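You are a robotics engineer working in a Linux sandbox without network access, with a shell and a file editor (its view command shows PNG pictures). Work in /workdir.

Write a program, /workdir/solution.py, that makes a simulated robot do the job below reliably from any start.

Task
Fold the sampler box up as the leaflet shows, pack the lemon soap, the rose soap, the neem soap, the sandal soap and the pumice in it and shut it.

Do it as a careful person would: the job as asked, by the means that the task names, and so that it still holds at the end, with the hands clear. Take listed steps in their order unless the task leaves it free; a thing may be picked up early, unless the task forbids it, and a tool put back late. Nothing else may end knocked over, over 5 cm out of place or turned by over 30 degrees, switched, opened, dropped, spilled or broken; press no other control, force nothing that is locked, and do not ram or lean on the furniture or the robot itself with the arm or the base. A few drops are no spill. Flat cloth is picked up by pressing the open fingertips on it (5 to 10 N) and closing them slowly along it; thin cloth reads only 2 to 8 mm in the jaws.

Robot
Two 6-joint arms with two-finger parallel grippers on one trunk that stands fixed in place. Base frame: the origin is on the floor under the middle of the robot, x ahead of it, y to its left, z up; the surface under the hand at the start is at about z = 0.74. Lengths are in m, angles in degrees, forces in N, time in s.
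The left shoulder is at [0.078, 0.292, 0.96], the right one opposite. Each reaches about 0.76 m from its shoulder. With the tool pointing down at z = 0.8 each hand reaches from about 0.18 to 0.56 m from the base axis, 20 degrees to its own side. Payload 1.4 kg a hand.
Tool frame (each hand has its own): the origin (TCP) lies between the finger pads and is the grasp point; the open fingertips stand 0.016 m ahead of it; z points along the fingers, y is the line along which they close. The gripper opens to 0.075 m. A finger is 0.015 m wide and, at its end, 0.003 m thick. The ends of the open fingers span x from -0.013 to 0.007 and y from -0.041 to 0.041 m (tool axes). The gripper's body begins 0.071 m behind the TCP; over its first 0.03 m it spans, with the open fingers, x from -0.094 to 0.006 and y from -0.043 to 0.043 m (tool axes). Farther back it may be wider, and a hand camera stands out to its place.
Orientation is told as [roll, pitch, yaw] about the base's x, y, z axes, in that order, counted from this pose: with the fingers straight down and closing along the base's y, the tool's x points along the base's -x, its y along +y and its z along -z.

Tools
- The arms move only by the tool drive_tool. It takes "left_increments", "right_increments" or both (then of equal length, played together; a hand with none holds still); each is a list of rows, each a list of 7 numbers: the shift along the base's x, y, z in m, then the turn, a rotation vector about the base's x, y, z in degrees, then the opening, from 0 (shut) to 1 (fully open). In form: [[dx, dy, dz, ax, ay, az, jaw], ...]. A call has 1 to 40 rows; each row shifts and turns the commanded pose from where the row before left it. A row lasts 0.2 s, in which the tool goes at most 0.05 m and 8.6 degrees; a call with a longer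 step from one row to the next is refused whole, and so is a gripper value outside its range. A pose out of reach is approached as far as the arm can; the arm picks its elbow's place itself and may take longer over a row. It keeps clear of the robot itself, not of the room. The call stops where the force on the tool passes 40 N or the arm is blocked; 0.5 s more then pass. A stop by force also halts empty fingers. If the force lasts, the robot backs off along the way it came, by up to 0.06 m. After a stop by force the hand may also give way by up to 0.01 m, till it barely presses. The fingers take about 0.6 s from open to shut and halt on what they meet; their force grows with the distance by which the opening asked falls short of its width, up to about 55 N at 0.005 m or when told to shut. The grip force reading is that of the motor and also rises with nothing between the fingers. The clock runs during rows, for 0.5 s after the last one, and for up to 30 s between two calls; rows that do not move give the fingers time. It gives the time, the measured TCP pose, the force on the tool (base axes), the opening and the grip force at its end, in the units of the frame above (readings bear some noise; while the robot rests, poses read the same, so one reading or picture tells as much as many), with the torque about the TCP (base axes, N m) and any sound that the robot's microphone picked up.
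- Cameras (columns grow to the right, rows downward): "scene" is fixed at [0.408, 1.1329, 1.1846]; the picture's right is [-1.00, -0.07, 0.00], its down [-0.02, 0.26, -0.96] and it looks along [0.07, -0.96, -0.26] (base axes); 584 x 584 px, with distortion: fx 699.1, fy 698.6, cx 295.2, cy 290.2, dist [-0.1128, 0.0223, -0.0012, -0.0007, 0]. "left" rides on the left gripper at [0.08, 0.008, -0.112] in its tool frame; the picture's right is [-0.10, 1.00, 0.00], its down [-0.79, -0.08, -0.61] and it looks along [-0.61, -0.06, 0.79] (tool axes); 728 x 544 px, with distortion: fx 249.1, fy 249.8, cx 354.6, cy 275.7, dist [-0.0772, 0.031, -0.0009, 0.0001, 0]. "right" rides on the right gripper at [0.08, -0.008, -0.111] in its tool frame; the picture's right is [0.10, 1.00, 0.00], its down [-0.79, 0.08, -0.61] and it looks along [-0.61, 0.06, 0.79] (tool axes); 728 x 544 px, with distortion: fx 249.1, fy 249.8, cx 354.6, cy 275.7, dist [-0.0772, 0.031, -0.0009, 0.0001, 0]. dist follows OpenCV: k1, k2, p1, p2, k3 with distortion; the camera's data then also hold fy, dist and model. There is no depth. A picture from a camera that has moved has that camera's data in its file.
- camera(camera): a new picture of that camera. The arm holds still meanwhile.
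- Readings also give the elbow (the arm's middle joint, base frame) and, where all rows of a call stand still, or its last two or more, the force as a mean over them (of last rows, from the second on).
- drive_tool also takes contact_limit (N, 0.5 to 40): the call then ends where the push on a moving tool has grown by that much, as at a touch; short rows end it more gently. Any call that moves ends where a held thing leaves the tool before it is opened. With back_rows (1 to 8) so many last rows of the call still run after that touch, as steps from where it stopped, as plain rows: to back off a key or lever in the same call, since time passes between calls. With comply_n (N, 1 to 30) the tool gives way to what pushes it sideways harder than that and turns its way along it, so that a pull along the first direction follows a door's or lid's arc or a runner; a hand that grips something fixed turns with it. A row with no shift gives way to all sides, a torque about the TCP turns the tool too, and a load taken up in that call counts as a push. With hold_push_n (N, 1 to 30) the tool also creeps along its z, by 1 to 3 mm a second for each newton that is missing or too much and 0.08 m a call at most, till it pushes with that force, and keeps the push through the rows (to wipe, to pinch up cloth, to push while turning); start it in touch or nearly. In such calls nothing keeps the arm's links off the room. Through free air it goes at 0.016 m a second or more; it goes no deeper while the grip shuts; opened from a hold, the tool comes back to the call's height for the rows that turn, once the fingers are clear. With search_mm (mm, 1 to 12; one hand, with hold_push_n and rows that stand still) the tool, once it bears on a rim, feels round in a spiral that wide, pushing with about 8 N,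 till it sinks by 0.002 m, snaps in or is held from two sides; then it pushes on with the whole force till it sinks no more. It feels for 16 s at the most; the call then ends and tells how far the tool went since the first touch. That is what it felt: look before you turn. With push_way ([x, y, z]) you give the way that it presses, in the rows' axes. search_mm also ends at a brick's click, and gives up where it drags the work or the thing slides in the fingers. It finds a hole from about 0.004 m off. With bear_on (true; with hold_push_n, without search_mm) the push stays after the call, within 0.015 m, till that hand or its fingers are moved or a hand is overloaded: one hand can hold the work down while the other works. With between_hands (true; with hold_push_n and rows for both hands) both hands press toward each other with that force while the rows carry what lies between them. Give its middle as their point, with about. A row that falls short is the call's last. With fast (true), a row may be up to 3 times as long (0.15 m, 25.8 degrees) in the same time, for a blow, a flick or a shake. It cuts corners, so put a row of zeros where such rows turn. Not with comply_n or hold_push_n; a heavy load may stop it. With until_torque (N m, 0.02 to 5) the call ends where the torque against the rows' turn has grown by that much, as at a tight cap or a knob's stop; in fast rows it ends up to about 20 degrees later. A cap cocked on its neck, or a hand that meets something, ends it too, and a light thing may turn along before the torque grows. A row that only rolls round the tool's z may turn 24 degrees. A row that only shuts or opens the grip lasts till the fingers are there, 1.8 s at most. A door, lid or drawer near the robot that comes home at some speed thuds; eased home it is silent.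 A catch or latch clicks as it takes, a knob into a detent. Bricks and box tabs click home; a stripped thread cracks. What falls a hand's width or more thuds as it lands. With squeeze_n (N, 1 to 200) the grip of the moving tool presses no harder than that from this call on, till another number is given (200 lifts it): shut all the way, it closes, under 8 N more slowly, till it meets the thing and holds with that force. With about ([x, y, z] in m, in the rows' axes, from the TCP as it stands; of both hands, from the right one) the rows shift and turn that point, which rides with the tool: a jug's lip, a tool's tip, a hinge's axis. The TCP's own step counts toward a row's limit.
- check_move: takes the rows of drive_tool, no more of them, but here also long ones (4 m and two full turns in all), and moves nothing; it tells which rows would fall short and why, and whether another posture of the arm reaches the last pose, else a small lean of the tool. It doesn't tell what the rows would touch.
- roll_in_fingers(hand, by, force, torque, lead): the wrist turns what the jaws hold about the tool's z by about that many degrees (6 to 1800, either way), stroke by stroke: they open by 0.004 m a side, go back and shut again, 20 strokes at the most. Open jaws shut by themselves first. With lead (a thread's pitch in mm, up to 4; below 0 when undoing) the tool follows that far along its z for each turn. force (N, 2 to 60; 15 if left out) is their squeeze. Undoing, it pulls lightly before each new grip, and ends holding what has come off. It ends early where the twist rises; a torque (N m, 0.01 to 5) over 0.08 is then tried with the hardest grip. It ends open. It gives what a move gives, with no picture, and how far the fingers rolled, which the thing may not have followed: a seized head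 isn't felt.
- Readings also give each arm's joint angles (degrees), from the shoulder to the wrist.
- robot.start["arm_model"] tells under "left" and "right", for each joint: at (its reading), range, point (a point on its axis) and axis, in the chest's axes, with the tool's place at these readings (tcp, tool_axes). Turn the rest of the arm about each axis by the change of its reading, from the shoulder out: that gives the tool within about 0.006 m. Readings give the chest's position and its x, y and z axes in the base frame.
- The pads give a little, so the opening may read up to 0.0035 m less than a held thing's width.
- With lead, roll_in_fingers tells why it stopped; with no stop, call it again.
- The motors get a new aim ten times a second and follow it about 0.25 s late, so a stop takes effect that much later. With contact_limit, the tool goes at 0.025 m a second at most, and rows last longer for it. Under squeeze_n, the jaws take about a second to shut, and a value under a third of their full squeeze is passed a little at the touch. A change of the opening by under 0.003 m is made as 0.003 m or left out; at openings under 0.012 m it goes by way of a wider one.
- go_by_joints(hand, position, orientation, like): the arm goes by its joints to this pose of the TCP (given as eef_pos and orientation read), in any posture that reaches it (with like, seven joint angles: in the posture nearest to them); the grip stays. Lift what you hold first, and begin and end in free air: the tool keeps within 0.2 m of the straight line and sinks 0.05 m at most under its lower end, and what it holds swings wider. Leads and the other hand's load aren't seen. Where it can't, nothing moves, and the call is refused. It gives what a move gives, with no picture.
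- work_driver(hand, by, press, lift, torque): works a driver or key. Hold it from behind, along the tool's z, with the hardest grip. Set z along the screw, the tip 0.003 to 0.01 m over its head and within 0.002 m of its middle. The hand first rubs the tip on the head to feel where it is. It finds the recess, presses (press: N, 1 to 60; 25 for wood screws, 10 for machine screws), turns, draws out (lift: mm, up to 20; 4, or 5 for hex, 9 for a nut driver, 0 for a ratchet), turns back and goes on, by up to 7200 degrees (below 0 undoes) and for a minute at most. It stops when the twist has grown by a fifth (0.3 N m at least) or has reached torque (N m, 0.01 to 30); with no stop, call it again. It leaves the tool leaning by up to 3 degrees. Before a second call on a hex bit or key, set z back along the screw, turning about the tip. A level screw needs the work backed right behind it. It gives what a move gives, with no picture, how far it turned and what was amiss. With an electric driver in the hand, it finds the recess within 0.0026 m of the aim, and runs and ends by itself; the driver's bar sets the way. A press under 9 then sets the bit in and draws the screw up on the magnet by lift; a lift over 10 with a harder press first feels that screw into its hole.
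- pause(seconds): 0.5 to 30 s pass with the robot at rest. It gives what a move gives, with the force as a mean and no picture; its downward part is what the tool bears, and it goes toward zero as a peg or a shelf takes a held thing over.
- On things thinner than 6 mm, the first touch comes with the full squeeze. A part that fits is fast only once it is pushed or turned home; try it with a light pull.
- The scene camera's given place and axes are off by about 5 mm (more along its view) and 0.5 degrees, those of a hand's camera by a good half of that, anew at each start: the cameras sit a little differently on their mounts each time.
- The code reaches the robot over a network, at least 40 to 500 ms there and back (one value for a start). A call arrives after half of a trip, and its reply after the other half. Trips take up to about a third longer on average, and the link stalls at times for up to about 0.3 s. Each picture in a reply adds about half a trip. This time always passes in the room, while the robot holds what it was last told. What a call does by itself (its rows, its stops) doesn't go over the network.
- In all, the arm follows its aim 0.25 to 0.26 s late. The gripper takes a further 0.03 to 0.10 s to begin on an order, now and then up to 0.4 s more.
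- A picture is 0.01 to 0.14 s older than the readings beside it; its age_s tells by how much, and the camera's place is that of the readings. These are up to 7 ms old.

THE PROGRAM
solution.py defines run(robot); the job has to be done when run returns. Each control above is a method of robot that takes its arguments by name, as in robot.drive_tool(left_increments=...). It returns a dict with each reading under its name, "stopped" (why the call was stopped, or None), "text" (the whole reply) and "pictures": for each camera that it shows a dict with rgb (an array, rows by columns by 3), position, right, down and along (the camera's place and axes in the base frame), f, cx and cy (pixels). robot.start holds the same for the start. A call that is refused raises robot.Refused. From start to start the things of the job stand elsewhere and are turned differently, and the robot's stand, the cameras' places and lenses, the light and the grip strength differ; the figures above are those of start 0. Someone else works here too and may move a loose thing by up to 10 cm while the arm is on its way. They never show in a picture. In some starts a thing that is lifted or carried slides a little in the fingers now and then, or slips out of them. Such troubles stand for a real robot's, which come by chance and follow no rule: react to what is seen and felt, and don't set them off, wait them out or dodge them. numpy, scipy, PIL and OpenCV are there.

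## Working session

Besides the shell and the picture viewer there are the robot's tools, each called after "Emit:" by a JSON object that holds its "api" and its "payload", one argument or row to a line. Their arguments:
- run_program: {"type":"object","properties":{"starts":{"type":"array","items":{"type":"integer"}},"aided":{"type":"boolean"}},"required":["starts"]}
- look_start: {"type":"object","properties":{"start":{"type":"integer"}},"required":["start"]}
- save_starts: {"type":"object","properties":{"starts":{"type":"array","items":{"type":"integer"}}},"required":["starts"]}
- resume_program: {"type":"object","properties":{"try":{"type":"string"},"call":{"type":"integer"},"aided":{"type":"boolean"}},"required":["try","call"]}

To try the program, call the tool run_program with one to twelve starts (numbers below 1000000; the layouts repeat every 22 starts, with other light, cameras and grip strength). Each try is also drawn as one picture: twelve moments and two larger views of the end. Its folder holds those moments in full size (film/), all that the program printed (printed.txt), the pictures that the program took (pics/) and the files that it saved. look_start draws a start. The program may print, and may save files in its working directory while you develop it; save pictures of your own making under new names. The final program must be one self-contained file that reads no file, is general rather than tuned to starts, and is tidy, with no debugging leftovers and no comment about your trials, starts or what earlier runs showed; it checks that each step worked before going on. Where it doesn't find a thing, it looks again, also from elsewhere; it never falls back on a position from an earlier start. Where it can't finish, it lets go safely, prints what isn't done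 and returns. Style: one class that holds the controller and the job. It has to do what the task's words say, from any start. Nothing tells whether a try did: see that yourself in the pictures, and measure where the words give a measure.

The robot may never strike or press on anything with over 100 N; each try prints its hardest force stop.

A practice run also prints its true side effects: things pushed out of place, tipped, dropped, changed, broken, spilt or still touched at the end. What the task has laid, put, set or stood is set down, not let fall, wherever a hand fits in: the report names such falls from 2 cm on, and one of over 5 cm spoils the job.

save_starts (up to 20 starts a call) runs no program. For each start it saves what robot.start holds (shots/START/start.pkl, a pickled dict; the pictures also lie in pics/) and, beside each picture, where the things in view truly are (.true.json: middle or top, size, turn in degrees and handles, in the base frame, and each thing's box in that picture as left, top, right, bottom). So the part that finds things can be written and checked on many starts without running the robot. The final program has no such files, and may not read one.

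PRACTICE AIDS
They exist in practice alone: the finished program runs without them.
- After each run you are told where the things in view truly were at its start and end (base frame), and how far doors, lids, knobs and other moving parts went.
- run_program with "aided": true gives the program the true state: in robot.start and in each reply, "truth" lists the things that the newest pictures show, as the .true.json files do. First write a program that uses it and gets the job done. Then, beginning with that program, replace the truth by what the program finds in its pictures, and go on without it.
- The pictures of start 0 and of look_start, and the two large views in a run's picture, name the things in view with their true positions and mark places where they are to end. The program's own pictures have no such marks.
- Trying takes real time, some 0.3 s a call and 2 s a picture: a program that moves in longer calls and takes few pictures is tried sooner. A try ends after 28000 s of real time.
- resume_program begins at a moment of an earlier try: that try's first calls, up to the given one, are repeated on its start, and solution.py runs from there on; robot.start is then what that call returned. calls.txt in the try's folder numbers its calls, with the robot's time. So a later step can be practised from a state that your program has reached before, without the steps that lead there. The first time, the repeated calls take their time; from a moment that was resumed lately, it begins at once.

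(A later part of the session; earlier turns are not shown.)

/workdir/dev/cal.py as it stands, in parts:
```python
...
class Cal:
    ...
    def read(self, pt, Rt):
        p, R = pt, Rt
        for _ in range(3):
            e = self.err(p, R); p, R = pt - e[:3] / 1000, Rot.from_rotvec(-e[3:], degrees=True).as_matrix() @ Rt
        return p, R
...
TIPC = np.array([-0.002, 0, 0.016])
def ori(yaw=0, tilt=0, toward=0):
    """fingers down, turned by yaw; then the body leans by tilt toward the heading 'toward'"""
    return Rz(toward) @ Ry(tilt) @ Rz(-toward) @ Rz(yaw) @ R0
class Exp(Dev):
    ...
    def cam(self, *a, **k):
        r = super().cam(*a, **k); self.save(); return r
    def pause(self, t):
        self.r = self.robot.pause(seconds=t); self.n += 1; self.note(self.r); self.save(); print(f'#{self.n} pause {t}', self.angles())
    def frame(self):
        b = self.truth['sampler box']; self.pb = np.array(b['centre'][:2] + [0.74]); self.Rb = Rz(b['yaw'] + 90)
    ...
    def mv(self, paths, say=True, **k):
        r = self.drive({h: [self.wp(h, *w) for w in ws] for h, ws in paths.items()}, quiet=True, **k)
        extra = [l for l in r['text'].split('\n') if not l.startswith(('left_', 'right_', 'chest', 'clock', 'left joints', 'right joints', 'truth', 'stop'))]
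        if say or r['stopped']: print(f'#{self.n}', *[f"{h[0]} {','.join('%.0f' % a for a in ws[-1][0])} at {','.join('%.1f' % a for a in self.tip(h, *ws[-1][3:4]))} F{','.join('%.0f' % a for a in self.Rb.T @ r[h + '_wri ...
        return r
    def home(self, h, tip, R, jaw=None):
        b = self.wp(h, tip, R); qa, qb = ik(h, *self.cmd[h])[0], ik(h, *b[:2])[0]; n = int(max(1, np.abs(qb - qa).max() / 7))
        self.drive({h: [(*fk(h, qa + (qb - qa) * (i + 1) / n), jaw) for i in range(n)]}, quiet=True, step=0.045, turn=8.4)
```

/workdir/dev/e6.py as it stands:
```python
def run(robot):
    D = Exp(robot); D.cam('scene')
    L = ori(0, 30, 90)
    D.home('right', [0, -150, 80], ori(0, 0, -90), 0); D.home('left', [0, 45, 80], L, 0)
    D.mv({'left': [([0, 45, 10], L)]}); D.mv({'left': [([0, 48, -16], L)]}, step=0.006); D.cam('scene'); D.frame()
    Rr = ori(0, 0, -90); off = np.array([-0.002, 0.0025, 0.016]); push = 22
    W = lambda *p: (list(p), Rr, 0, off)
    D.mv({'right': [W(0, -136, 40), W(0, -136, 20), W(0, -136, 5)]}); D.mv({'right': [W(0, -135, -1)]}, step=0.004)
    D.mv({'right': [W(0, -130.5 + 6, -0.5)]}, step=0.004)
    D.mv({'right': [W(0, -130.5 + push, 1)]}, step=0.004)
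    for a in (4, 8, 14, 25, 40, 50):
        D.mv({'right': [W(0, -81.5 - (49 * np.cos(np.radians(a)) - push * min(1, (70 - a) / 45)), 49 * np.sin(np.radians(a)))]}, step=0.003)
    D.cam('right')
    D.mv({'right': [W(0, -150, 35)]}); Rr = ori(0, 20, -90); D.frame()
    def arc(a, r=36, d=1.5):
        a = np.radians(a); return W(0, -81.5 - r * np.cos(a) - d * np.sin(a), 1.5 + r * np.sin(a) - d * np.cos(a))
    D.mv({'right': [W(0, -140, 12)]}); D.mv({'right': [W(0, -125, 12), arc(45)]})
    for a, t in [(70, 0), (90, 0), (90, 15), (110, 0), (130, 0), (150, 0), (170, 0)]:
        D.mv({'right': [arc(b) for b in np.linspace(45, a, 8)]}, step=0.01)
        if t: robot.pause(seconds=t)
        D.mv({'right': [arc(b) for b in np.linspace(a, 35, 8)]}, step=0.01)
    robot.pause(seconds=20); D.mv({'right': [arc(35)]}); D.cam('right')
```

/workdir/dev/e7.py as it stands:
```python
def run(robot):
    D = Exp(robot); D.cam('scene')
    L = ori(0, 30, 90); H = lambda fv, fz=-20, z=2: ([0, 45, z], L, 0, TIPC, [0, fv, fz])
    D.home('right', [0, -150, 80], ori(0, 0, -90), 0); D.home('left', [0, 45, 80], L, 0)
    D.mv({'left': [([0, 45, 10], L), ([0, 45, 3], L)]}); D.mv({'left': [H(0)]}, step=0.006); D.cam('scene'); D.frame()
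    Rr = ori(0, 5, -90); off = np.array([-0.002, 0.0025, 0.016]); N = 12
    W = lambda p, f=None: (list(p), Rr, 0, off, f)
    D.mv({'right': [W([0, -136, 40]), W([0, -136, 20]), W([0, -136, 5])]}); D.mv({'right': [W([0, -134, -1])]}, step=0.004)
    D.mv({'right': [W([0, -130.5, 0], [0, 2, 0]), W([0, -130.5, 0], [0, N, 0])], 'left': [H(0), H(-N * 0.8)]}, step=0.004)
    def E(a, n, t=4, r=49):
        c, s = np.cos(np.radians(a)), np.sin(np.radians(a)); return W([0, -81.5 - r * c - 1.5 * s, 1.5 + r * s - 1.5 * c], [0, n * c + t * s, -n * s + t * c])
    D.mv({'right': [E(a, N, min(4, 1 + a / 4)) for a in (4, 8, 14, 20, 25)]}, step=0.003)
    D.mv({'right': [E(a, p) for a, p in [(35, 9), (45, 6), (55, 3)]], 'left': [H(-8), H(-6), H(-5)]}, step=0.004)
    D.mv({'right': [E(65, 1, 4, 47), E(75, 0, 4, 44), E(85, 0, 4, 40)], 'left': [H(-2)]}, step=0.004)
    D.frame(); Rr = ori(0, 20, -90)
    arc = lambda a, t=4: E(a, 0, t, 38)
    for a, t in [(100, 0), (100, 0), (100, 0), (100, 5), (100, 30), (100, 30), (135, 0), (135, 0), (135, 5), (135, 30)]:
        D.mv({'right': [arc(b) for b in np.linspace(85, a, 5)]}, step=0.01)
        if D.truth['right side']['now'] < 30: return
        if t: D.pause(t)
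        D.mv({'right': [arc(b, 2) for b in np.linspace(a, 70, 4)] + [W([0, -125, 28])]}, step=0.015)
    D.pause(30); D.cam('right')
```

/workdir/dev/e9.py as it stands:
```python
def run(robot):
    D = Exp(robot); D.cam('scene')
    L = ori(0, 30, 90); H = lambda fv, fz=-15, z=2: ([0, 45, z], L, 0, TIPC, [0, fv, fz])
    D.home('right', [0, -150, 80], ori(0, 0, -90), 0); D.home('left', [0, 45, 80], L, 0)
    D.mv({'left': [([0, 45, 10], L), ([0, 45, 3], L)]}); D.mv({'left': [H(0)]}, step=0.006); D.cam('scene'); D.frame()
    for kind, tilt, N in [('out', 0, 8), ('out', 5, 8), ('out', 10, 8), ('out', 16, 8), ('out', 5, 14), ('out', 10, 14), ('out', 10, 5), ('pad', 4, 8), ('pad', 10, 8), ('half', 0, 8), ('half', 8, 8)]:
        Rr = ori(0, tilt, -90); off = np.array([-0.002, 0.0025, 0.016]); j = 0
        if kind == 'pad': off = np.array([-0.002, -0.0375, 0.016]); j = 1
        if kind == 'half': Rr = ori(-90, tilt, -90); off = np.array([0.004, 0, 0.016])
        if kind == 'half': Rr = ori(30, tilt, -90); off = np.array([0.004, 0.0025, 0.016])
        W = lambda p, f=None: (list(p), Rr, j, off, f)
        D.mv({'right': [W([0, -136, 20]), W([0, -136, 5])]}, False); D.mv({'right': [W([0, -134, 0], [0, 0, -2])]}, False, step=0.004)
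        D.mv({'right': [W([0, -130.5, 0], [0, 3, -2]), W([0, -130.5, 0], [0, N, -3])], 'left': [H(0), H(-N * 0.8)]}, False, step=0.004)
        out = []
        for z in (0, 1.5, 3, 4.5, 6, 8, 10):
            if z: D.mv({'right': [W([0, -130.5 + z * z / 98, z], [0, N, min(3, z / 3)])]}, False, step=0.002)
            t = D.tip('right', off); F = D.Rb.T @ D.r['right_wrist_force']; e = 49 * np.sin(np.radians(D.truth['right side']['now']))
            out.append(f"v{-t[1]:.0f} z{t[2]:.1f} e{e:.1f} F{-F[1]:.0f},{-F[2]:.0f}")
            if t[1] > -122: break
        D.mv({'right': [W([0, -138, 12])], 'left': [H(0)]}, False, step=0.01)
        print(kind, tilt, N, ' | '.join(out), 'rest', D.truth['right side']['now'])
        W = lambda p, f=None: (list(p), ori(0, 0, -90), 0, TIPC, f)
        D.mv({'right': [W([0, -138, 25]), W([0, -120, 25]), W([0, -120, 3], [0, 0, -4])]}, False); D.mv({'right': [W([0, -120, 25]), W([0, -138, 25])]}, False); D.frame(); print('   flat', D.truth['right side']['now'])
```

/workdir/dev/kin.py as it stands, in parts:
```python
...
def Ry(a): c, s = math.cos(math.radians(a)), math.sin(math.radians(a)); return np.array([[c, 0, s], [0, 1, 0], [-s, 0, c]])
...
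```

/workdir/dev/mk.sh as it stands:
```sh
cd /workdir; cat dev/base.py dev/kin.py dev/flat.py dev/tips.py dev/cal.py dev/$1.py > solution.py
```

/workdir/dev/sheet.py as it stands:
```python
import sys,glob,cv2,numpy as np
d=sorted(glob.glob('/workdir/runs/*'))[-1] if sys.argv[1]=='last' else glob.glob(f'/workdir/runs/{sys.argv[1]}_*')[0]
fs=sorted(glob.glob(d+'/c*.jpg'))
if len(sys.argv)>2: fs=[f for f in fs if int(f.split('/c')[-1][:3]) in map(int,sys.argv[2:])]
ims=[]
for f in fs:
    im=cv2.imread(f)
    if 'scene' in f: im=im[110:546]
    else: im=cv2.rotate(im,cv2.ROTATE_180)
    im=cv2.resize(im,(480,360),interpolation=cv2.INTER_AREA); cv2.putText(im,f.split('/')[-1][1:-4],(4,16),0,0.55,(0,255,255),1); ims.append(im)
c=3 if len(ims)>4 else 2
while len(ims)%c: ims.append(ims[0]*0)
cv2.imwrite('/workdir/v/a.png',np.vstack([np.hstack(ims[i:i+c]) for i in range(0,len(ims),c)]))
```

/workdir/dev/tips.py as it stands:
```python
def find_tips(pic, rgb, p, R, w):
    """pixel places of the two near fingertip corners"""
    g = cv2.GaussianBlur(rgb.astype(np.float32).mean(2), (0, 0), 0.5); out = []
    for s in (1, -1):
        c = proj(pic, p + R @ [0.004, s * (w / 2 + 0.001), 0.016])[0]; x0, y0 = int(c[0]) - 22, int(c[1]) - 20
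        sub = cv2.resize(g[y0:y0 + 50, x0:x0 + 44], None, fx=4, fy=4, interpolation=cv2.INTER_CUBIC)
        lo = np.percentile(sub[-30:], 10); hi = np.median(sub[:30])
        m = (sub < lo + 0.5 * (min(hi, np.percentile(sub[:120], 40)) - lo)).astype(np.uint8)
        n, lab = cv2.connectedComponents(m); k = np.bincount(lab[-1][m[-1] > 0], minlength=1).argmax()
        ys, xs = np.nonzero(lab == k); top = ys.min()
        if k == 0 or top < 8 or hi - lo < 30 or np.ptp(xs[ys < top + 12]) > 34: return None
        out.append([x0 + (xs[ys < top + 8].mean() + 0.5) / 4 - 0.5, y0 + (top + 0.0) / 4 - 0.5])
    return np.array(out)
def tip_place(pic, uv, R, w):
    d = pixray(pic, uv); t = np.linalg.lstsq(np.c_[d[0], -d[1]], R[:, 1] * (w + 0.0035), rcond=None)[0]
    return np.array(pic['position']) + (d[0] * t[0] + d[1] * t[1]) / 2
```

```bash
cd /workdir
python3 - <<'EOF'
s=open('dev/e7.py').read()
s=s.replace("Rr = ori(0, 5, -90); off","Rr = ori(0, 0, -90); off").replace("N = 12","N = 11")
s=s.replace("W([0, -130.5, 0], [0, 2, 0]), W([0, -130.5, 0], [0, N, 0])]","W([0, -130.5, 0], [0, 3, -2]), W([0, -130.5, 0], [0, N, -3])]")
s=s.replace("    D.mv({'right': [E(a, N, min(4, 1 + a / 4)) for a in (4, 8, 14, 20, 25)]}, step=0.003)","    Rr = ori(0, -5, -90)\n    D.mv({'right': [E(a, N, min(3, a / 4)) for a in (8, 14, 20, 25)]}, step=0.003)")
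open('dev/e7.py','w').write(s)
EOF
sh dev/mk.sh e7
```

```text
(no output)
```

Emit:
{"api": "run_program", "payload": {
  "starts": [20],
  "aided": true
}}

```text
start 20: the program ran to its end; ended at 20 s after 13 calls; force stops 0; side effects: sampler is still touched; picture: runs/018_start20/film.png
truly, at the start (base frame, m): sampler box middle [0.349, -0.086, 0.741], turned -91.0 degrees; lemon soap middle [0.315, 0.197, 0.749], turned 10.0 degrees; sampler box inside top [0.35, -0.086, 0.743], turned -91.0 degrees; rose soap middle [0.394, -0.285, 0.749], turned 177.0 degrees; neem soap middle [0.589, 0.128, 0.749], turned 51.0 degrees; sandal soap middle [0.283, -0.295, 0.749], turned -59.0 degrees; pumice middle [0.36, 0.101, 0.749], turned -167.0 degrees; sampler box right side middle [0.347, -0.192, 0.741], turned to -0.0 degrees (shut 90.0, open 0.0); sampler box left front ear middle [0.26, 0.022, 0.741], turned to -0.0 degrees (shut 90.0, open 0.0); sampler box left side middle [0.35, 0.021, 0.741], turned to -0.0 degrees (shut 90.0, open 0.0); sampler box right front ear middle [0.257, -0.19, 0.741], turned to -0.0 degrees (shut 90.0, open 0.0); sampler box right back ear middle [0.436, -0.193, 0.741], turned to 0.0 degrees (shut 90.0, open 0.0); sampler box front wall middle [0.259, -0.084, 0.741], turned to -0.0 degrees (shut 90.0, open 0.0); sampler box back wall middle [0.438, -0.087, 0.741], turned to -0.0 degrees (shut 90.0, open 0.0); sampler box wall top middle [0.232, -0.084, 0.741], turned to -0.0 degrees (shut 90.0, open 0.0); sampler box inner wall middle [0.204, -0.083, 0.741], turned to 0.0 degrees (shut 90.0, open 0.0)
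truly, at the end (base frame, m): sampler box middle [0.349, -0.085, 0.741], turned -91.0 degrees; lemon soap middle [0.315, 0.197, 0.749], turned 10.0 degrees; sampler box inside top [0.35, -0.085, 0.743], turned -91.0 degrees; rose soap middle [0.394, -0.285, 0.749], turned 177.0 degrees; neem soap middle [0.589, 0.128, 0.749], turned 51.0 degrees; sandal soap middle [0.283, -0.295, 0.749], turned -59.0 degrees; pumice middle [0.36, 0.101, 0.749], turned -167.0 degrees; sampler box left side middle [0.351, 0.021, 0.742], turned to 0.0 degrees (shut 90.0, open 0.0); sampler box right side middle [0.347, -0.191, 0.745], turned to 7.1 degrees (shut 90.0, open 0.0); sampler box front wall middle [0.259, -0.084, 0.742], turned to 0.0 degrees (shut 90.0, open 0.0); sampler box left front ear middle [0.26, 0.022, 0.742], turned to 0.0 degrees (shut 90.0, open 0.0); sampler box left back ear middle [0.439, 0.019, 0.742], turned to 0.0 degrees (shut 90.0, open 0.0); sampler box back wall middle [0.438, -0.087, 0.741], turned to 0.0 degrees (shut 90.0, open 0.0); sampler box right back ear middle [0.436, -0.192, 0.745], turned to 0.0 degrees (shut 90.0, open 0.0); sampler box right front ear middle [0.257, -0.189, 0.745], turned to 0.0 degrees (shut 90.0, open 0.0); sampler box wall top middle [0.232, -0.083, 0.742], turned to -0.0 degrees (shut 90.0, open 0.0)
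truly, parts that move: sampler box right side turns from 90 (shut) to 0 (open) degrees: -0 at the start, -0 to 22.4 on the way, 7.1 at the end; sampler box left front ear turns from 90 (shut) to 0 (open) degrees: -0 at the start, -0 to -0 on the way, 0 at the end; sampler box left side turns from 90 (shut) to 0 (open) degrees: -0 at the start, -0 to -0 on the way, 0 at the end; sampler box right front ear turns from 90 (shut) to 0 (open) degrees: -0 at the start, -0 to -0 on the way, 0 at the end; sampler box right back ear turns from 90 (shut) to 0 (open) degrees: 0 at the start, 0 to 0 on the way, 0 at the end; sampler box front wall turns from 90 (shut) to 0 (open) degrees: -0 at the start, -0 to -0 on the way, 0 at the end; sampler box back wall turns from 90 (shut) to 0 (open) degrees: -0 at the start, -0 to -0 on the way, 0 at the end; sampler box wall top turns from 90 (shut) to 0 (open) degrees: -0 at the start, -0 to -0 on the way, -0 at the end
```

```bash
cd /workdir; cat $(ls -d runs/* | tail -1)/log.txt
```

```text
#4 l 0,45,3 at 0.5,45.3,3.7 F-0,0,0   B[349, -86, 741] -91 t0 
#5 l 0,45,2 at -2.1,49.5,-1.7 F0,-0,18   B[349, -85, 741] -91 t0 
#7 r 0,-136,5 at -0.4,-135.7,4.9 F-0,-0,1   B[349, -85, 741] -91 t0 
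#8 r 0,-134,-1 at -0.8,-134.1,0.2 F0,-1,3   B[349, -85, 741] -91 t0 
#9 r 0,-130,0 at -0.3,-127.6,0.3 F1,-9,1 l 0,45,2 at -2.1,45.9,-0.8 F-0,4,15   B[349, -85, 741] -91 t0 
#10 r 0,-127,21 at 0.2,-123.6,19.5 F1,-9,-2   B[349, -85, 741] -91 t0 RS=22
#11 r 0,-111,41 at 2.6,-96.4,40.4 F1,-1,0 l 0,45,2 at -2.4,46.4,-1.2 F-1,1,14   B[349, -85, 741] -91 t0 RS=7
#12 r 0,-86,41 at 2.3,-73.8,41.7 F-1,-1,0 l 0,45,2 at -2.7,47.1,-1.3 F1,0,14   B[349, -85, 741] -91 t0 RS=7
#13 r 0,-76,39 at 0.6,-67.8,42.5 F-1,-1,-0   B[349, -85, 741] -91 t0 RS=7
```

```bash
cd /workdir; cat > dev/e7.py <<'EOF'
def run(robot):
    D = Exp(robot, (18, 10))
    L = ori(0, 30, 90); H = lambda fv, fz=-20, z=2: ([0, 45, z], L, 0, TIPC, [0, fv, fz])
    Rr = ori(0, -5, -90); off = np.array([-0.002, 0.0025, 0.016]); N = 8
    W = lambda p, f=None: (list(p), Rr, 0, off, f)
    def E(a, f, r=49, dz=0):
        c, s = np.cos(np.radians(a)), np.sin(np.radians(a)); return W([0, -81.5 - r * c - 1.5 * s, 1.5 + r * s - 1.5 * c + dz], [0, *f])
    D.mv({'right': [E(28, (11, -1))]}, step=0.003); Rr = ori(0, 10, -90)
    D.mv({'right': [W([0, -138, 12]), W([0, -138, 1.5])], 'left': [H(0)]}, step=0.01)
    D.mv({'right': [E(7, (3, 0), 49, -5), E(10, (N, 1), 49, -5)], 'left': [H(0), H(-6)]}, step=0.004)
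    D.mv({'right': [E(a, (N, 1), 49, -5) for a in (20, 30, 40)]}, step=0.004)
    D.mv({'right': [E(50, (6, 0), 49, -5), E(60, (5, 0), 49, -6), E(75, (4, 0), 49, -8), E(85, (4, 0), 49, -11)], 'left': [H(-3)]}, step=0.004)
    D.frame(); Rr = ori(0, 20, -90)
    arc = lambda a, t=4: E(a, (t * np.sin(np.radians(a)), t * np.cos(np.radians(a))), 38)
    for a, t in [(100, 0), (100, 0), (100, 0), (100, 5), (100, 30), (100, 30), (135, 0), (135, 0), (135, 5), (135, 30)]:
        D.mv({'right': [arc(b) for b in np.linspace(85, a, 5)]}, step=0.01)
        if D.truth['right side']['now'] < 30: return
        if t: D.pause(t)
        D.mv({'right': [arc(b, 2) for b in np.linspace(a, 70, 4)] + [W([0, -125, 28])]}, step=0.015)
    D.pause(30); D.cam('right')
EOF
sh dev/mk.sh e7
```

```text
(no output)
```

Emit:
{"api": "resume_program", "payload": {
  "try": "018_start20",
  "call": 10,
  "aided": true
}}

```text
start 20: the program ran to its end; ended at 200 s after 32 calls; force stops 0; side effects: sampler is still touched; picture: runs/019_start20/film.png
truly, at the start (base frame, m): sampler box middle [0.349, -0.086, 0.741], turned -91.0 degrees; lemon soap middle [0.315, 0.197, 0.749], turned 10.0 degrees; sampler box inside top [0.35, -0.086, 0.743], turned -91.0 degrees; rose soap middle [0.394, -0.285, 0.749], turned 177.0 degrees; neem soap middle [0.589, 0.128, 0.749], turned 51.0 degrees; sandal soap middle [0.283, -0.295, 0.749], turned -59.0 degrees; pumice middle [0.36, 0.101, 0.749], turned -167.0 degrees; sampler box right side middle [0.347, -0.192, 0.741], turned to -0.0 degrees (shut 90.0, open 0.0); sampler box left front ear middle [0.26, 0.022, 0.741], turned to -0.0 degrees (shut 90.0, open 0.0); sampler box left side middle [0.35, 0.021,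 0.741], turned to -0.0 degrees (shut 90.0, open 0.0); sampler box right front ear middle [0.257, -0.19, 0.741], turned to -0.0 degrees (shut 90.0, open 0.0); sampler box right back ear middle [0.436, -0.193, 0.741], turned to 0.0 degrees (shut 90.0, open 0.0); sampler box front wall middle [0.259, -0.084, 0.741], turned to -0.0 degrees (shut 90.0, open 0.0); sampler box back wall middle [0.438, -0.087, 0.741], turned to -0.0 degrees (shut 90.0, open 0.0); sampler box wall top middle [0.232, -0.084, 0.741], turned to -0.0 degrees (shut 90.0, open 0.0); sampler box inner wall middle [0.204, -0.083, 0.741], turned to 0.0 degrees (shut 90.0, open 0.0)
truly, at the end (base frame, m): sampler box middle [0.349, -0.083, 0.741], turned -91.0 degrees; lemon soap middle [0.315, 0.197, 0.749], turned 10.0 degrees; sampler box inside top [0.35, -0.083, 0.743], turned -91.0 degrees; rose soap middle [0.394, -0.285, 0.749], turned 177.0 degrees; neem soap middle [0.589, 0.128, 0.749], turned 51.0 degrees; sandal soap middle [0.283, -0.295, 0.749], turned -59.0 degrees; pumice middle [0.36, 0.101, 0.749], turned -167.0 degrees; sampler box right side middle [0.347, -0.169, 0.766], turned to 80.5 degrees (shut 90.0, open 0.0); sampler box left side middle [0.351, 0.023, 0.742], turned to 0.0 degrees (shut 90.0, open 0.0); sampler box right back ear middle [0.436, -0.171, 0.766], turned to -1.3 degrees (shut 90.0, open 0.0); sampler box front wall middle [0.259, -0.082, 0.742], turned to -0.0 degrees (shut 90.0, open 0.0); sampler box left front ear middle [0.26, 0.024, 0.742], turned to 0.0 degrees (shut 90.0, open 0.0); sampler box right front ear middle [0.256, -0.168, 0.766], turned to -1.3 degrees (shut 90.0, open 0.0); sampler box left back ear middle [0.439, 0.021, 0.742], turned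 to 0.0 degrees (shut 90.0, open 0.0); sampler box back wall middle [0.438, -0.085, 0.741], turned to 0.0 degrees (shut 90.0, open 0.0); sampler box wall top middle [0.231, -0.081, 0.742], turned to -0.0 degrees (shut 90.0, open 0.0)
truly, parts that move: sampler box right side turns from 90 (shut) to 0 (open) degrees: -0 at the start, -0 to 135.4 on the way, 80.5 at the end; sampler box left front ear turns from 90 (shut) to 0 (open) degrees: -0 at the start, -0 to -0 on the way, 0 at the end; sampler box left side turns from 90 (shut) to 0 (open) degrees: -0 at the start, -0 to -0 on the way, 0 at the end; sampler box right front ear turns from 90 (shut) to 0 (open) degrees: -0 at the start, -2 to -0 on the way, -1.3 at the end; sampler box right back ear turns from 90 (shut) to 0 (open) degrees: 0 at the start, -2 to 0 on the way, -1.3 at the end; sampler box front wall turns from 90 (shut) to 0 (open) degrees: -0 at the start, -0 to -0 on the way, -0 at the end; sampler box back wall turns from 90 (shut) to 0 (open) degrees: -0 at the start, -0 to -0 on the way, 0 at the end; sampler box wall top turns from 90 (shut) to 0 (open) degrees: -0 at the start, -0 to -0 on the way, -0 at the end
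```

```bash
cd /workdir; cat $(ls -d runs/* | tail -1)/log.txt
```

```text
#11 r 0,-125,23 at 0.3,-122.5,22.7 F2,-8,1   B[349, -85, 741] -91 t0 RS=25
#12 r 0,-138,2 at 0.6,-139.3,1.8 F-1,-0,1 l 0,45,2 at -2.3,48.8,-1.6 F0,-1,15   B[349, -85, 741] -91 t0 RS=7
#13 r 0,-130,4 at 0.4,-125.9,4.6 F1,-6,0 l 0,45,2 at -2.3,47.3,-0.8 F0,3,14   B[349, -84, 741] -91 t0 RS=9
#14 r 0,-120,27 at 0.9,-116.9,27.6 F-0,-6,0   B[349, -84, 741] -91 t0 RS=39
#15 r 0,-87,39 at 0.4,-88.1,40.9 F0,-4,4 l 0,45,2 at -2.3,48.1,-1.4 F0,1,15   B[349, -84, 741] -91 t0 RS=81
#16 r 0,-76,39 at -0.5,-75.4,40.0 F1,-3,0   B[349, -84, 741] -91 t0 RS=99
#17 r 0,-125,28 at -0.8,-124.3,28.8 F-1,1,1   B[349, -84, 741] -91 t0 RS=48
#18 r 0,-76,39 at -0.2,-73.7,40.3 F-1,-3,1   B[349, -84, 741] -91 t0 RS=101
#19 r 0,-125,28 at 0.1,-125.0,28.3 F-1,0,-0   B[349, -84, 741] -91 t0 RS=52
#20 r 0,-76,39 at 0.1,-74.7,40.3 F1,-4,-0   B[349, -84, 741] -91 t0 RS=100
#21 r 0,-125,28 at 0.9,-125.4,27.2 F-0,0,0   B[349, -84, 741] -91 t0 RS=54
#22 r 0,-76,39 at 1.0,-74.1,39.3 F1,-2,0   B[349, -84, 741] -91 t0 RS=101
#23 pause 5 B[349, -84, 741] -91 t0 RS=101
#24 r 0,-125,28 at 0.4,-124.8,27.5 F1,0,1   B[349, -84, 741] -91 t0 RS=58
#25 r 0,-76,39 at 0.2,-73.3,40.5 F0,-2,2   B[349, -84, 741] -91 t0 RS=102
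#26 pause 30 B[349, -83, 741] -91 t0 RS=103
#27 r 0,-125,28 at 0.8,-124.4,27.1 F-1,-0,-0   B[349, -83, 741] -91 t0 RS=60
#28 r 0,-76,39 at 1.2,-73.9,39.6 F-1,-4,-1   B[349, -83, 741] -91 t0 RS=101
#29 pause 30 B[349, -83, 741] -91 t0 RS=101
#30 r 0,-125,28 at 0.5,-126.5,28.1 F1,1,1   B[349, -83, 741] -91 t0 RS=60
#31 r 0,-56,29 at 0.3,-55.4,29.3 F-2,-3,3   B[349, -83, 741] -91 t0 RS=134
#32 r 0,-125,28 at -0.3,-125.3,26.9 F-0,-0,0   B[349, -83, 741] -91 t0 RS=68
#33 r 0,-56,29 at 0.5,-54.9,29.3 F0,-1,3   B[349, -83, 741] -91 t0 RS=134
#34 r 0,-125,28 at 1.4,-125.1,27.8 F-0,-1,0   B[349, -83, 741] -91 t0 RS=71
#35 r 0,-56,29 at 1.4,-54.7,29.8 F1,-2,3   B[349, -83, 741] -91 t0 RS=134
#36 pause 5 B[349, -83, 741] -91 t0 RBE=-1 RFE=-1 RS=134
#37 r 0,-125,28 at 0.7,-126.8,27.4 F0,-0,1   B[349, -83, 741] -91 t0 RBE=-1 RFE=-1 RS=79
#38 r 0,-56,29 at 0.5,-54.3,30.0 F0,-2,2   B[349, -83, 741] -91 t0 RBE=-1 RFE=-1 RS=135
#39 pause 30 B[349, -83, 741] -91 t0 RBE=-2 RFE=-2 RS=135
#40 r 0,-125,28 at 2.4,-126.4,28.7 F0,2,0   B[349, -83, 741] -91 t0 RBE=-1 RFE=-1 RS=80
#41 pause 30 B[349, -83, 741] -91 t0 RBE=-1 RFE=-1 RS=80
```

```bash
cd /workdir
cat > dev/ops.py <<'EOF'
NAME = {1: 'left', -1: 'right'}
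cs = lambda a: (np.cos(np.radians(a)), np.sin(np.radians(a)))
def side_ori(s, tilt=30, lean=0): return Ry(lean) @ ori(-90 * s, tilt, 90 * s)
class Ops(Exp):
    def ang(self, n): return self.truth[n]['now']
    def hold(self, s, u, v, tilt=30, f=20):
        g = NAME[s]; R = side_ori(s, tilt); off = np.array([0.004, 0, 0.016]); self.frame()
        self.home(g, [u, v, 85], R, 0); self.mv({g: [([u, v, 20], R, 0, off), ([u, v, 3], R, 0, off)]}, False)
        self.H = lambda fu=0, fv=0, fz=f: ([u, v, 2], R, 0, off, [fu, fv, -fz])
        self.mv({g: [self.H(0, -s * 2)]}, step=0.006); self.frame()
    def unhold(self, s):
        p, R, j, off, f = self.H(); self.mv({NAME[s]: [([p[0], p[1], 3], R, 0, off), ([p[0], p[1], 85], R, 0, off)]}, False)
    def park(self, s, z=130): self.home(NAME[s], [0, s * 200, z], side_ori(s, 20))
    def wall(self, s):
        h, g = NAME[s], NAME[-s]; H = self.H; off = np.array([-0.002, -s * 0.0025, 0.016]); N = 11
        W = lambda d, z, R, fi=0, fz=0: ([0, s * d, z], R, 0, off, [0, -s * fi, fz])
        def E(a, R, fi, fz, r=49, dz=0):
            c, n = cs(a); return W(81.5 + r * c + 1.5 * n, 1.5 + r * n - 1.5 * c + dz, R, fi, fz)
        T = lambda t: ori(0, t, 90 * s)
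        self.home(h, [0, s * 137, 70], T(0), 0); self.mv({h: [W(136, 20, T(0)), W(136, 5, T(0))]}, False); self.mv({h: [W(134, -1, T(0))]}, False, step=0.004)
        self.mv({h: [W(130.5, 0, T(0), 3, -2), W(130.5, 0, T(0), N, -3)], g: [H(), H(0, s * N * 0.8)]}, False, step=0.004)
        self.mv({h: [E(a, T(-t), N, z) for a, t, z in [(8, 3, 2), (15, 6, 2), (22, 9, 1), (28, 12, 0)]]}, step=0.003)
        self.mv({h: [W(138, 16, T(0)), W(138, 1.5, T(10))], g: [H()]}, step=0.01)
        self.mv({h: [E(7, T(10), 3, 0, dz=-5)] + [E(a, T(10), 8, 1, dz=-5) for a in (10, 20, 30, 40)], g: [H(), H(0, s * 6)]}, False, step=0.004)
        self.mv({h: [E(50, T(10), 6, 0, dz=-5), E(60, T(10), 5, 0, dz=-6), E(75, T(10), 4, 0, dz=-8), E(85, T(15), 4, 0, dz=-11)] + [E(a, T(20), 4 * cs(a)[1], 4 * cs(a)[0], 38) for a in (100, 112, 124, 136)], g: [H(0, s * 3)]}, step=0.006)
        self.pause(8)
        self.mv({h: [E(a, T(20), 0, 0, 38) for a in (120, 100, 80, 60)] + [W(110, 70, T(10))], g: [H()]}, step=0.015)
    def ear(self, s, e, top=150):
        h, g = NAME[s], NAME[-s]; R = ori(0); self.frame()
        def W(b, w, r=36, z=31, f=1.5):
            c, n = cs(b); d, nn = np.array([e * c, -s * n]), np.array([e * n, s * c])
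            P = np.array([[u, -s * (w / 2 + t)] for u in (-4.7, 23) for t in (0, 5.5)]); k = np.exp(-(P @ nn) / 1.5); sup = k @ P / k.sum()
            p = np.array([e * 61, s * 81.5]) + r * d + 1.5 * nn - sup
            return ([*p, z], R, w / 75, np.array([0, 0, 0.016]), [*(-f * nn), 0])
        self.home(h, W(-35, 75, z=75)[0], R, 1); self.mv({h: [W(-35, 75, f=0)]}, False)
        self.mv({h: [W(b, 75) for b in (0, 20, 40, 60, 80, 100, 115)]}, step=0.008)
        wid = lambda b: 36 * cs(b)[1] + 3.5
        self.mv({h: [W(b, wid(b), f=0) for b in (118, 130, 140, top)]}, step=0.005); self.pause(6)
        self.mv({h: [W(118, 50, f=0), W(100, 60, z=45, f=0), W(90, 60, z=75, f=0)]}, step=0.012)
EOF
cat > dev/e10.py <<'EOF'
def run(robot):
    D = Ops(robot); D.cam('scene')
    D.park(-1); D.hold(1, 0, 35); D.wall(-1); D.cam('left'); D.park(-1); D.unhold(1); D.park(1)
    D.hold(-1, 0, -25); D.wall(1); D.cam('scene'); D.cam('right')
    D.ear(1, -1); D.cam('scene'); D.ear(1, 1); D.cam('right'); D.park(1); D.unhold(-1); D.park(-1)
    D.hold(1, 0, 20); D.ear(-1, -1); D.ear(-1, 1); D.park(-1); D.cam('right'); D.cam('scene')
EOF
echo 'cd /workdir; cat dev/base.py dev/kin.py dev/flat.py dev/tips.py dev/cal.py dev/ops.py dev/$1.py > solution.py' > dev/mk.sh; sh dev/mk.sh e10
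```

```text
(no output)
```

Emit:
{"api": "run_program", "payload": {
  "starts": [20],
  "aided": true
}}

```text
start 20: the program ran to its end; ended at 171 s after 69 calls; force stops 2, the hardest at 49 N; side effects: sampler left side is still touched; picture: runs/020_start20/film.png
truly, at the start (base frame, m): sampler box middle [0.349, -0.086, 0.741], turned -91.0 degrees; lemon soap middle [0.315, 0.197, 0.749], turned 10.0 degrees; sampler box inside top [0.35, -0.086, 0.743], turned -91.0 degrees; rose soap middle [0.394, -0.285, 0.749], turned 177.0 degrees; neem soap middle [0.589, 0.128, 0.749], turned 51.0 degrees; sandal soap middle [0.283, -0.295, 0.749], turned -59.0 degrees; pumice middle [0.36, 0.101, 0.749], turned -167.0 degrees; sampler box right side middle [0.347, -0.192, 0.741], turned to -0.0 degrees (shut 90.0, open 0.0); sampler box left front ear middle [0.26, 0.022, 0.741], turned to -0.0 degrees (shut 90.0, open 0.0); sampler box left side middle [0.35, 0.021, 0.741], turned to -0.0 degrees (shut 90.0, open 0.0); sampler box right front ear middle [0.257, -0.19, 0.741], turned to -0.0 degrees (shut 90.0, open 0.0); sampler box right back ear middle [0.436, -0.193, 0.741], turned to 0.0 degrees (shut 90.0, open 0.0); sampler box front wall middle [0.259, -0.084, 0.741], turned to -0.0 degrees (shut 90.0, open 0.0); sampler box back wall middle [0.438, -0.087, 0.741], turned to -0.0 degrees (shut 90.0, open 0.0); sampler box wall top middle [0.232, -0.084, 0.741], turned to -0.0 degrees (shut 90.0, open 0.0); sampler box inner wall middle [0.204, -0.083, 0.741], turned to 0.0 degrees (shut 90.0, open 0.0)
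truly, at the end (base frame, m): sampler box middle [0.346, -0.189, 0.751], turned -87.0 degrees; lemon soap middle [0.315, 0.197, 0.749], turned 10.0 degrees; rose soap middle [0.392, -0.285, 0.749], turned 177.0 degrees; neem soap middle [0.589, 0.128, 0.749], turned 51.0 degrees; sandal soap middle [0.284, -0.303, 0.749], turned -62.0 degrees; pumice middle [0.36, 0.101, 0.749], turned -167.0 degrees; sampler box left side middle [0.341, -0.083, 0.742], turned to 6.4 degrees (shut 90.0, open 0.0); sampler box left back ear middle [0.43, -0.079, 0.742], turned to 1.3 degrees (shut 90.0, open 0.0); sampler box left front ear middle [0.251, -0.087, 0.742], turned to 1.2 degrees (shut 90.0, open 0.0); sampler box right side middle [0.35, -0.271, 0.784], turned to 79.9 degrees (shut 90.0, open 0.0); sampler box right back ear middle [0.438, -0.267, 0.784], turned to 0.8 degrees (shut 90.0, open 0.0); sampler box back wall middle [0.435, -0.185, 0.751], turned to 0.5 degrees (shut 90.0, open 0.0); sampler box front wall middle [0.257, -0.193, 0.751], turned to 0.0 degrees (shut 90.0, open 0.0); bristle head middle [0.465, -0.475, 0.758], turned -90.0 degrees; sampler box left lid wing middle [0.518, -0.086, 0.743], turned to 2.4 degrees (shut 90.0, open 0.0); sampler box wall top middle [0.229, -0.194, 0.751], turned to -0.7 degrees (shut 90.0, open 0.0)
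truly, parts that move: sampler box right side turns from 90 (shut) to 0 (open) degrees: -0 at the start, -0 to 134 on the way, 79.9 at the end; sampler box left front ear turns from 90 (shut) to 0 (open) degrees: -0 at the start, -0.5 to 11.4 on the way, 1.2 at the end; sampler box left side turns from 90 (shut) to 0 (open) degrees: -0 at the start, -2.1 to 129.7 on the way, 6.4 at the end; sampler box right front ear turns from 90 (shut) to 0 (open) degrees: -0 at the start, -1.7 to 6.8 on the way, -1.3 at the end; sampler box right back ear turns from 90 (shut) to 0 (open) degrees: 0 at the start, -1.4 to 13.6 on the way, 0.8 at the end; sampler box front wall turns from 90 (shut) to 0 (open) degrees: -0 at the start, -2.7 to 1.4 on the way, 0 at the end; sampler box back wall turns from 90 (shut) to 0 (open) degrees: -0 at the start, -6.6 to 1.9 on the way, 0.5 at the end; sampler box wall top turns from 90 (shut) to 0 (open) degrees: -0 at the start, -0.7 to 1.1 on the way, -0.7 at the end
```

```bash
cd /workdir; cat $(ls -d runs/* | tail -1)/log.txt; python3 dev/sheet.py last
```

```text
#5 l 0,35,2 at -2.5,39.5,-1.2 F-0,1,16   B[349, -86, 741] -91 t0 
#10 r 0,-125,23 at 0.4,-120.9,23.4 F0,-9,0   B[349, -85, 741] -91 t0 RS=28
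#11 r 0,-138,2 at 0.2,-139.2,2.1 F-2,-0,1 l 0,35,2 at -2.6,40.7,-1.7 F-0,-1,19   B[349, -85, 741] -91 t0 RS=9
#13 r 0,-55,29 at -0.5,-56.1,29.5 F-0,-3,3 l 0,35,2 at -2.8,38.3,-1.0 F-0,1,17   B[349, -85, 741] -91 t0 RS=133
#14 pause 8 B[349, -85, 741] -91 t0 RS=134
#15 r 0,-110,70 at -0.7,-109.9,69.8 F-0,-1,-0 l 0,35,2 at -3.6,40.1,-1.9 F1,1,20   B[349, -85, 741] -91 t0 RS=79
#22 r 0,-25,2 at -1.6,-27.4,1.5 F-1,-3,23   B[349, -85, 741] -91 t0 RS=79
#27 l 0,125,23 at 0.3,119.6,23.3 F-0,9,0   B[349, -85, 741] -91 t0 LS=28 RS=79
#28 l 0,138,2 at -1.1,137.8,0.4 F1,-2,1 r 0,-25,2 at -1.2,-27.9,1.4 F-1,-1,20   B[349, -85, 741] -91 t0 LS=9 RS=79
#30 l 0,55,29 at -1.8,57.8,28.8 F-1,4,2 r 0,-25,2 at -1.8,-26.4,2.1 F-1,-3,18   B[349, -85, 741] -91 t0 LS=129 RS=79
#31 pause 8 B[349, -85, 741] -91 t0 LS=130 RS=79
#32 l 0,110,70 at -1.4,109.9,69.4 F-0,0,-1 r 0,-25,2 at -1.2,-27.8,1.8 F0,-1,18   B[349, -85, 741] -91 t0 LS=76 RS=79
#37 l -70,87,31 at -94.0,108.3,36.4 F-8,5,4   B[349, -85, 742] -91 t1 BW=1 FW=-3 IW=1 LFE=11 LS=109 RS=79 WT=1
#38 l -54,73,31 at -76.5,87.9,35.7 F-8,3,4   B[351, -85, 742] -92 t0 FW=-1 IW=1 LFE=10 LS=105 RS=79 WT=1
#39 pause 6 B[352, -86, 742] -92 t0 FW=-1 IW=1 LFE=9 LS=105 RS=79
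#40 l -85,78,75 at -85.7,80.4,72.4 F-0,-1,-1   B[352, -86, 741] -92 t0 IW=1 LS=76 RS=79
#44 l 52,87,31 at 79.2,100.7,32.8 F10,5,6   B[352, -86, 743] -92 t1 BW=-4 FW=1 LBE=12 LS=116 L=3 RS=79
#45 l 35,73,31 at 59.9,85.0,30.1 F8,4,3   B[351, -86, 742] -92 t0 BW=-1 FW=1 LBE=10 LS=105 L=1 RS=79
#46 pause 6 B[351, -86, 742] -91 t0 BW=-1 FW=1 LBE=9 LS=105 L=1 RS=79
#47 l 67,78,75 at 59.3,98.4,30.0 F2,0,2 stopped in row 3 (right hand): the force on the tool passed its limit   B[350, -88, 741] -91 t0 FW=1 IW=1 LBE=1 LS=114 RS=79
#53 l 0,20,3 at -9.3,30.7,-1.3 F-1,1,6 stopped in row 4 (left hand): the force on the tool passed its limit a  B[365, -187, 755] -79 t10 BW=2 FW=1 LBE=1 LFE=1 LLW=2 LS=11 RS=78
#54 l 0,20,2 at -10.0,32.9,-3.6 F-1,2,17   B[366, -187, 755] -79 t10 BW=2 FW=1 LBE=1 LFE=1 LLW=2 LS=10 RS=78
#57 r -70,-87,31 at -87.8,-103.5,47.1 F-7,-8,3   B[356, -187, 758] -83 t10 BW=1 FW=-2 IW=2 LBE=1 LFE=1 LS=8 RFE=7 RS=118
#58 r -54,-73,31 at -53.2,-68.8,42.2 F-2,-0,2   B[359, -187, 751] -82 t6 BW=1 FW=1 IW=1 LBE=1 LFE=1 LS=6 RBE=-1 RFE=-2 RS=131 WT=-1
#59 pause 6 B[359, -187, 751] -82 t6 BW=1 FW=1 IW=1 LBE=1 LFE=1 LS=6 RBE=-1 RFE=-2 RS=131 WT=-1
#60 r -85,-78,75 at -75.6,-69.8,83.7 F-0,-1,-0   B[358, -188, 751] -82 t6 BW=1 FW=1 IW=1 LBE=1 LFE=1 LS=6 RBE=-1 RFE=-1 RS=80 WT=-1
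#63 r 52,-87,31 at 88.8,-100.9,43.2 F7,-8,0   B[355, -188, 755] -84 t5 BW=-7 FW=1 LBE=1 LFE=1 LS=-1 L=7 RBE=14 RS=120
#64 r 35,-73,31 at 63.7,-77.2,42.1 F5,-3,2   B[346, -189, 753] -88 t4 BW=-7 FW=1 LBE=1 LFE=1 LS=-2 L=7 RBE=10 RFE=-1 RS=127
#65 pause 6 B[345, -189, 753] -88 t4 BW=-6 FW=1 LBE=1 LFE=1 LS=-2 L=6 RBE=10 RFE=-1 RS=127
#66 r 67,-78,75 at 76.8,-71.1,84.0 F-0,-1,-1   B[346, -189, 751] -87 t6 LBE=1 LFE=1 LLW=2 LS=6 L=2 RBE=1 RS=80
   REACH right [0, -200, 130] [ -17.   24.   96.   72.   73. -119.]
```

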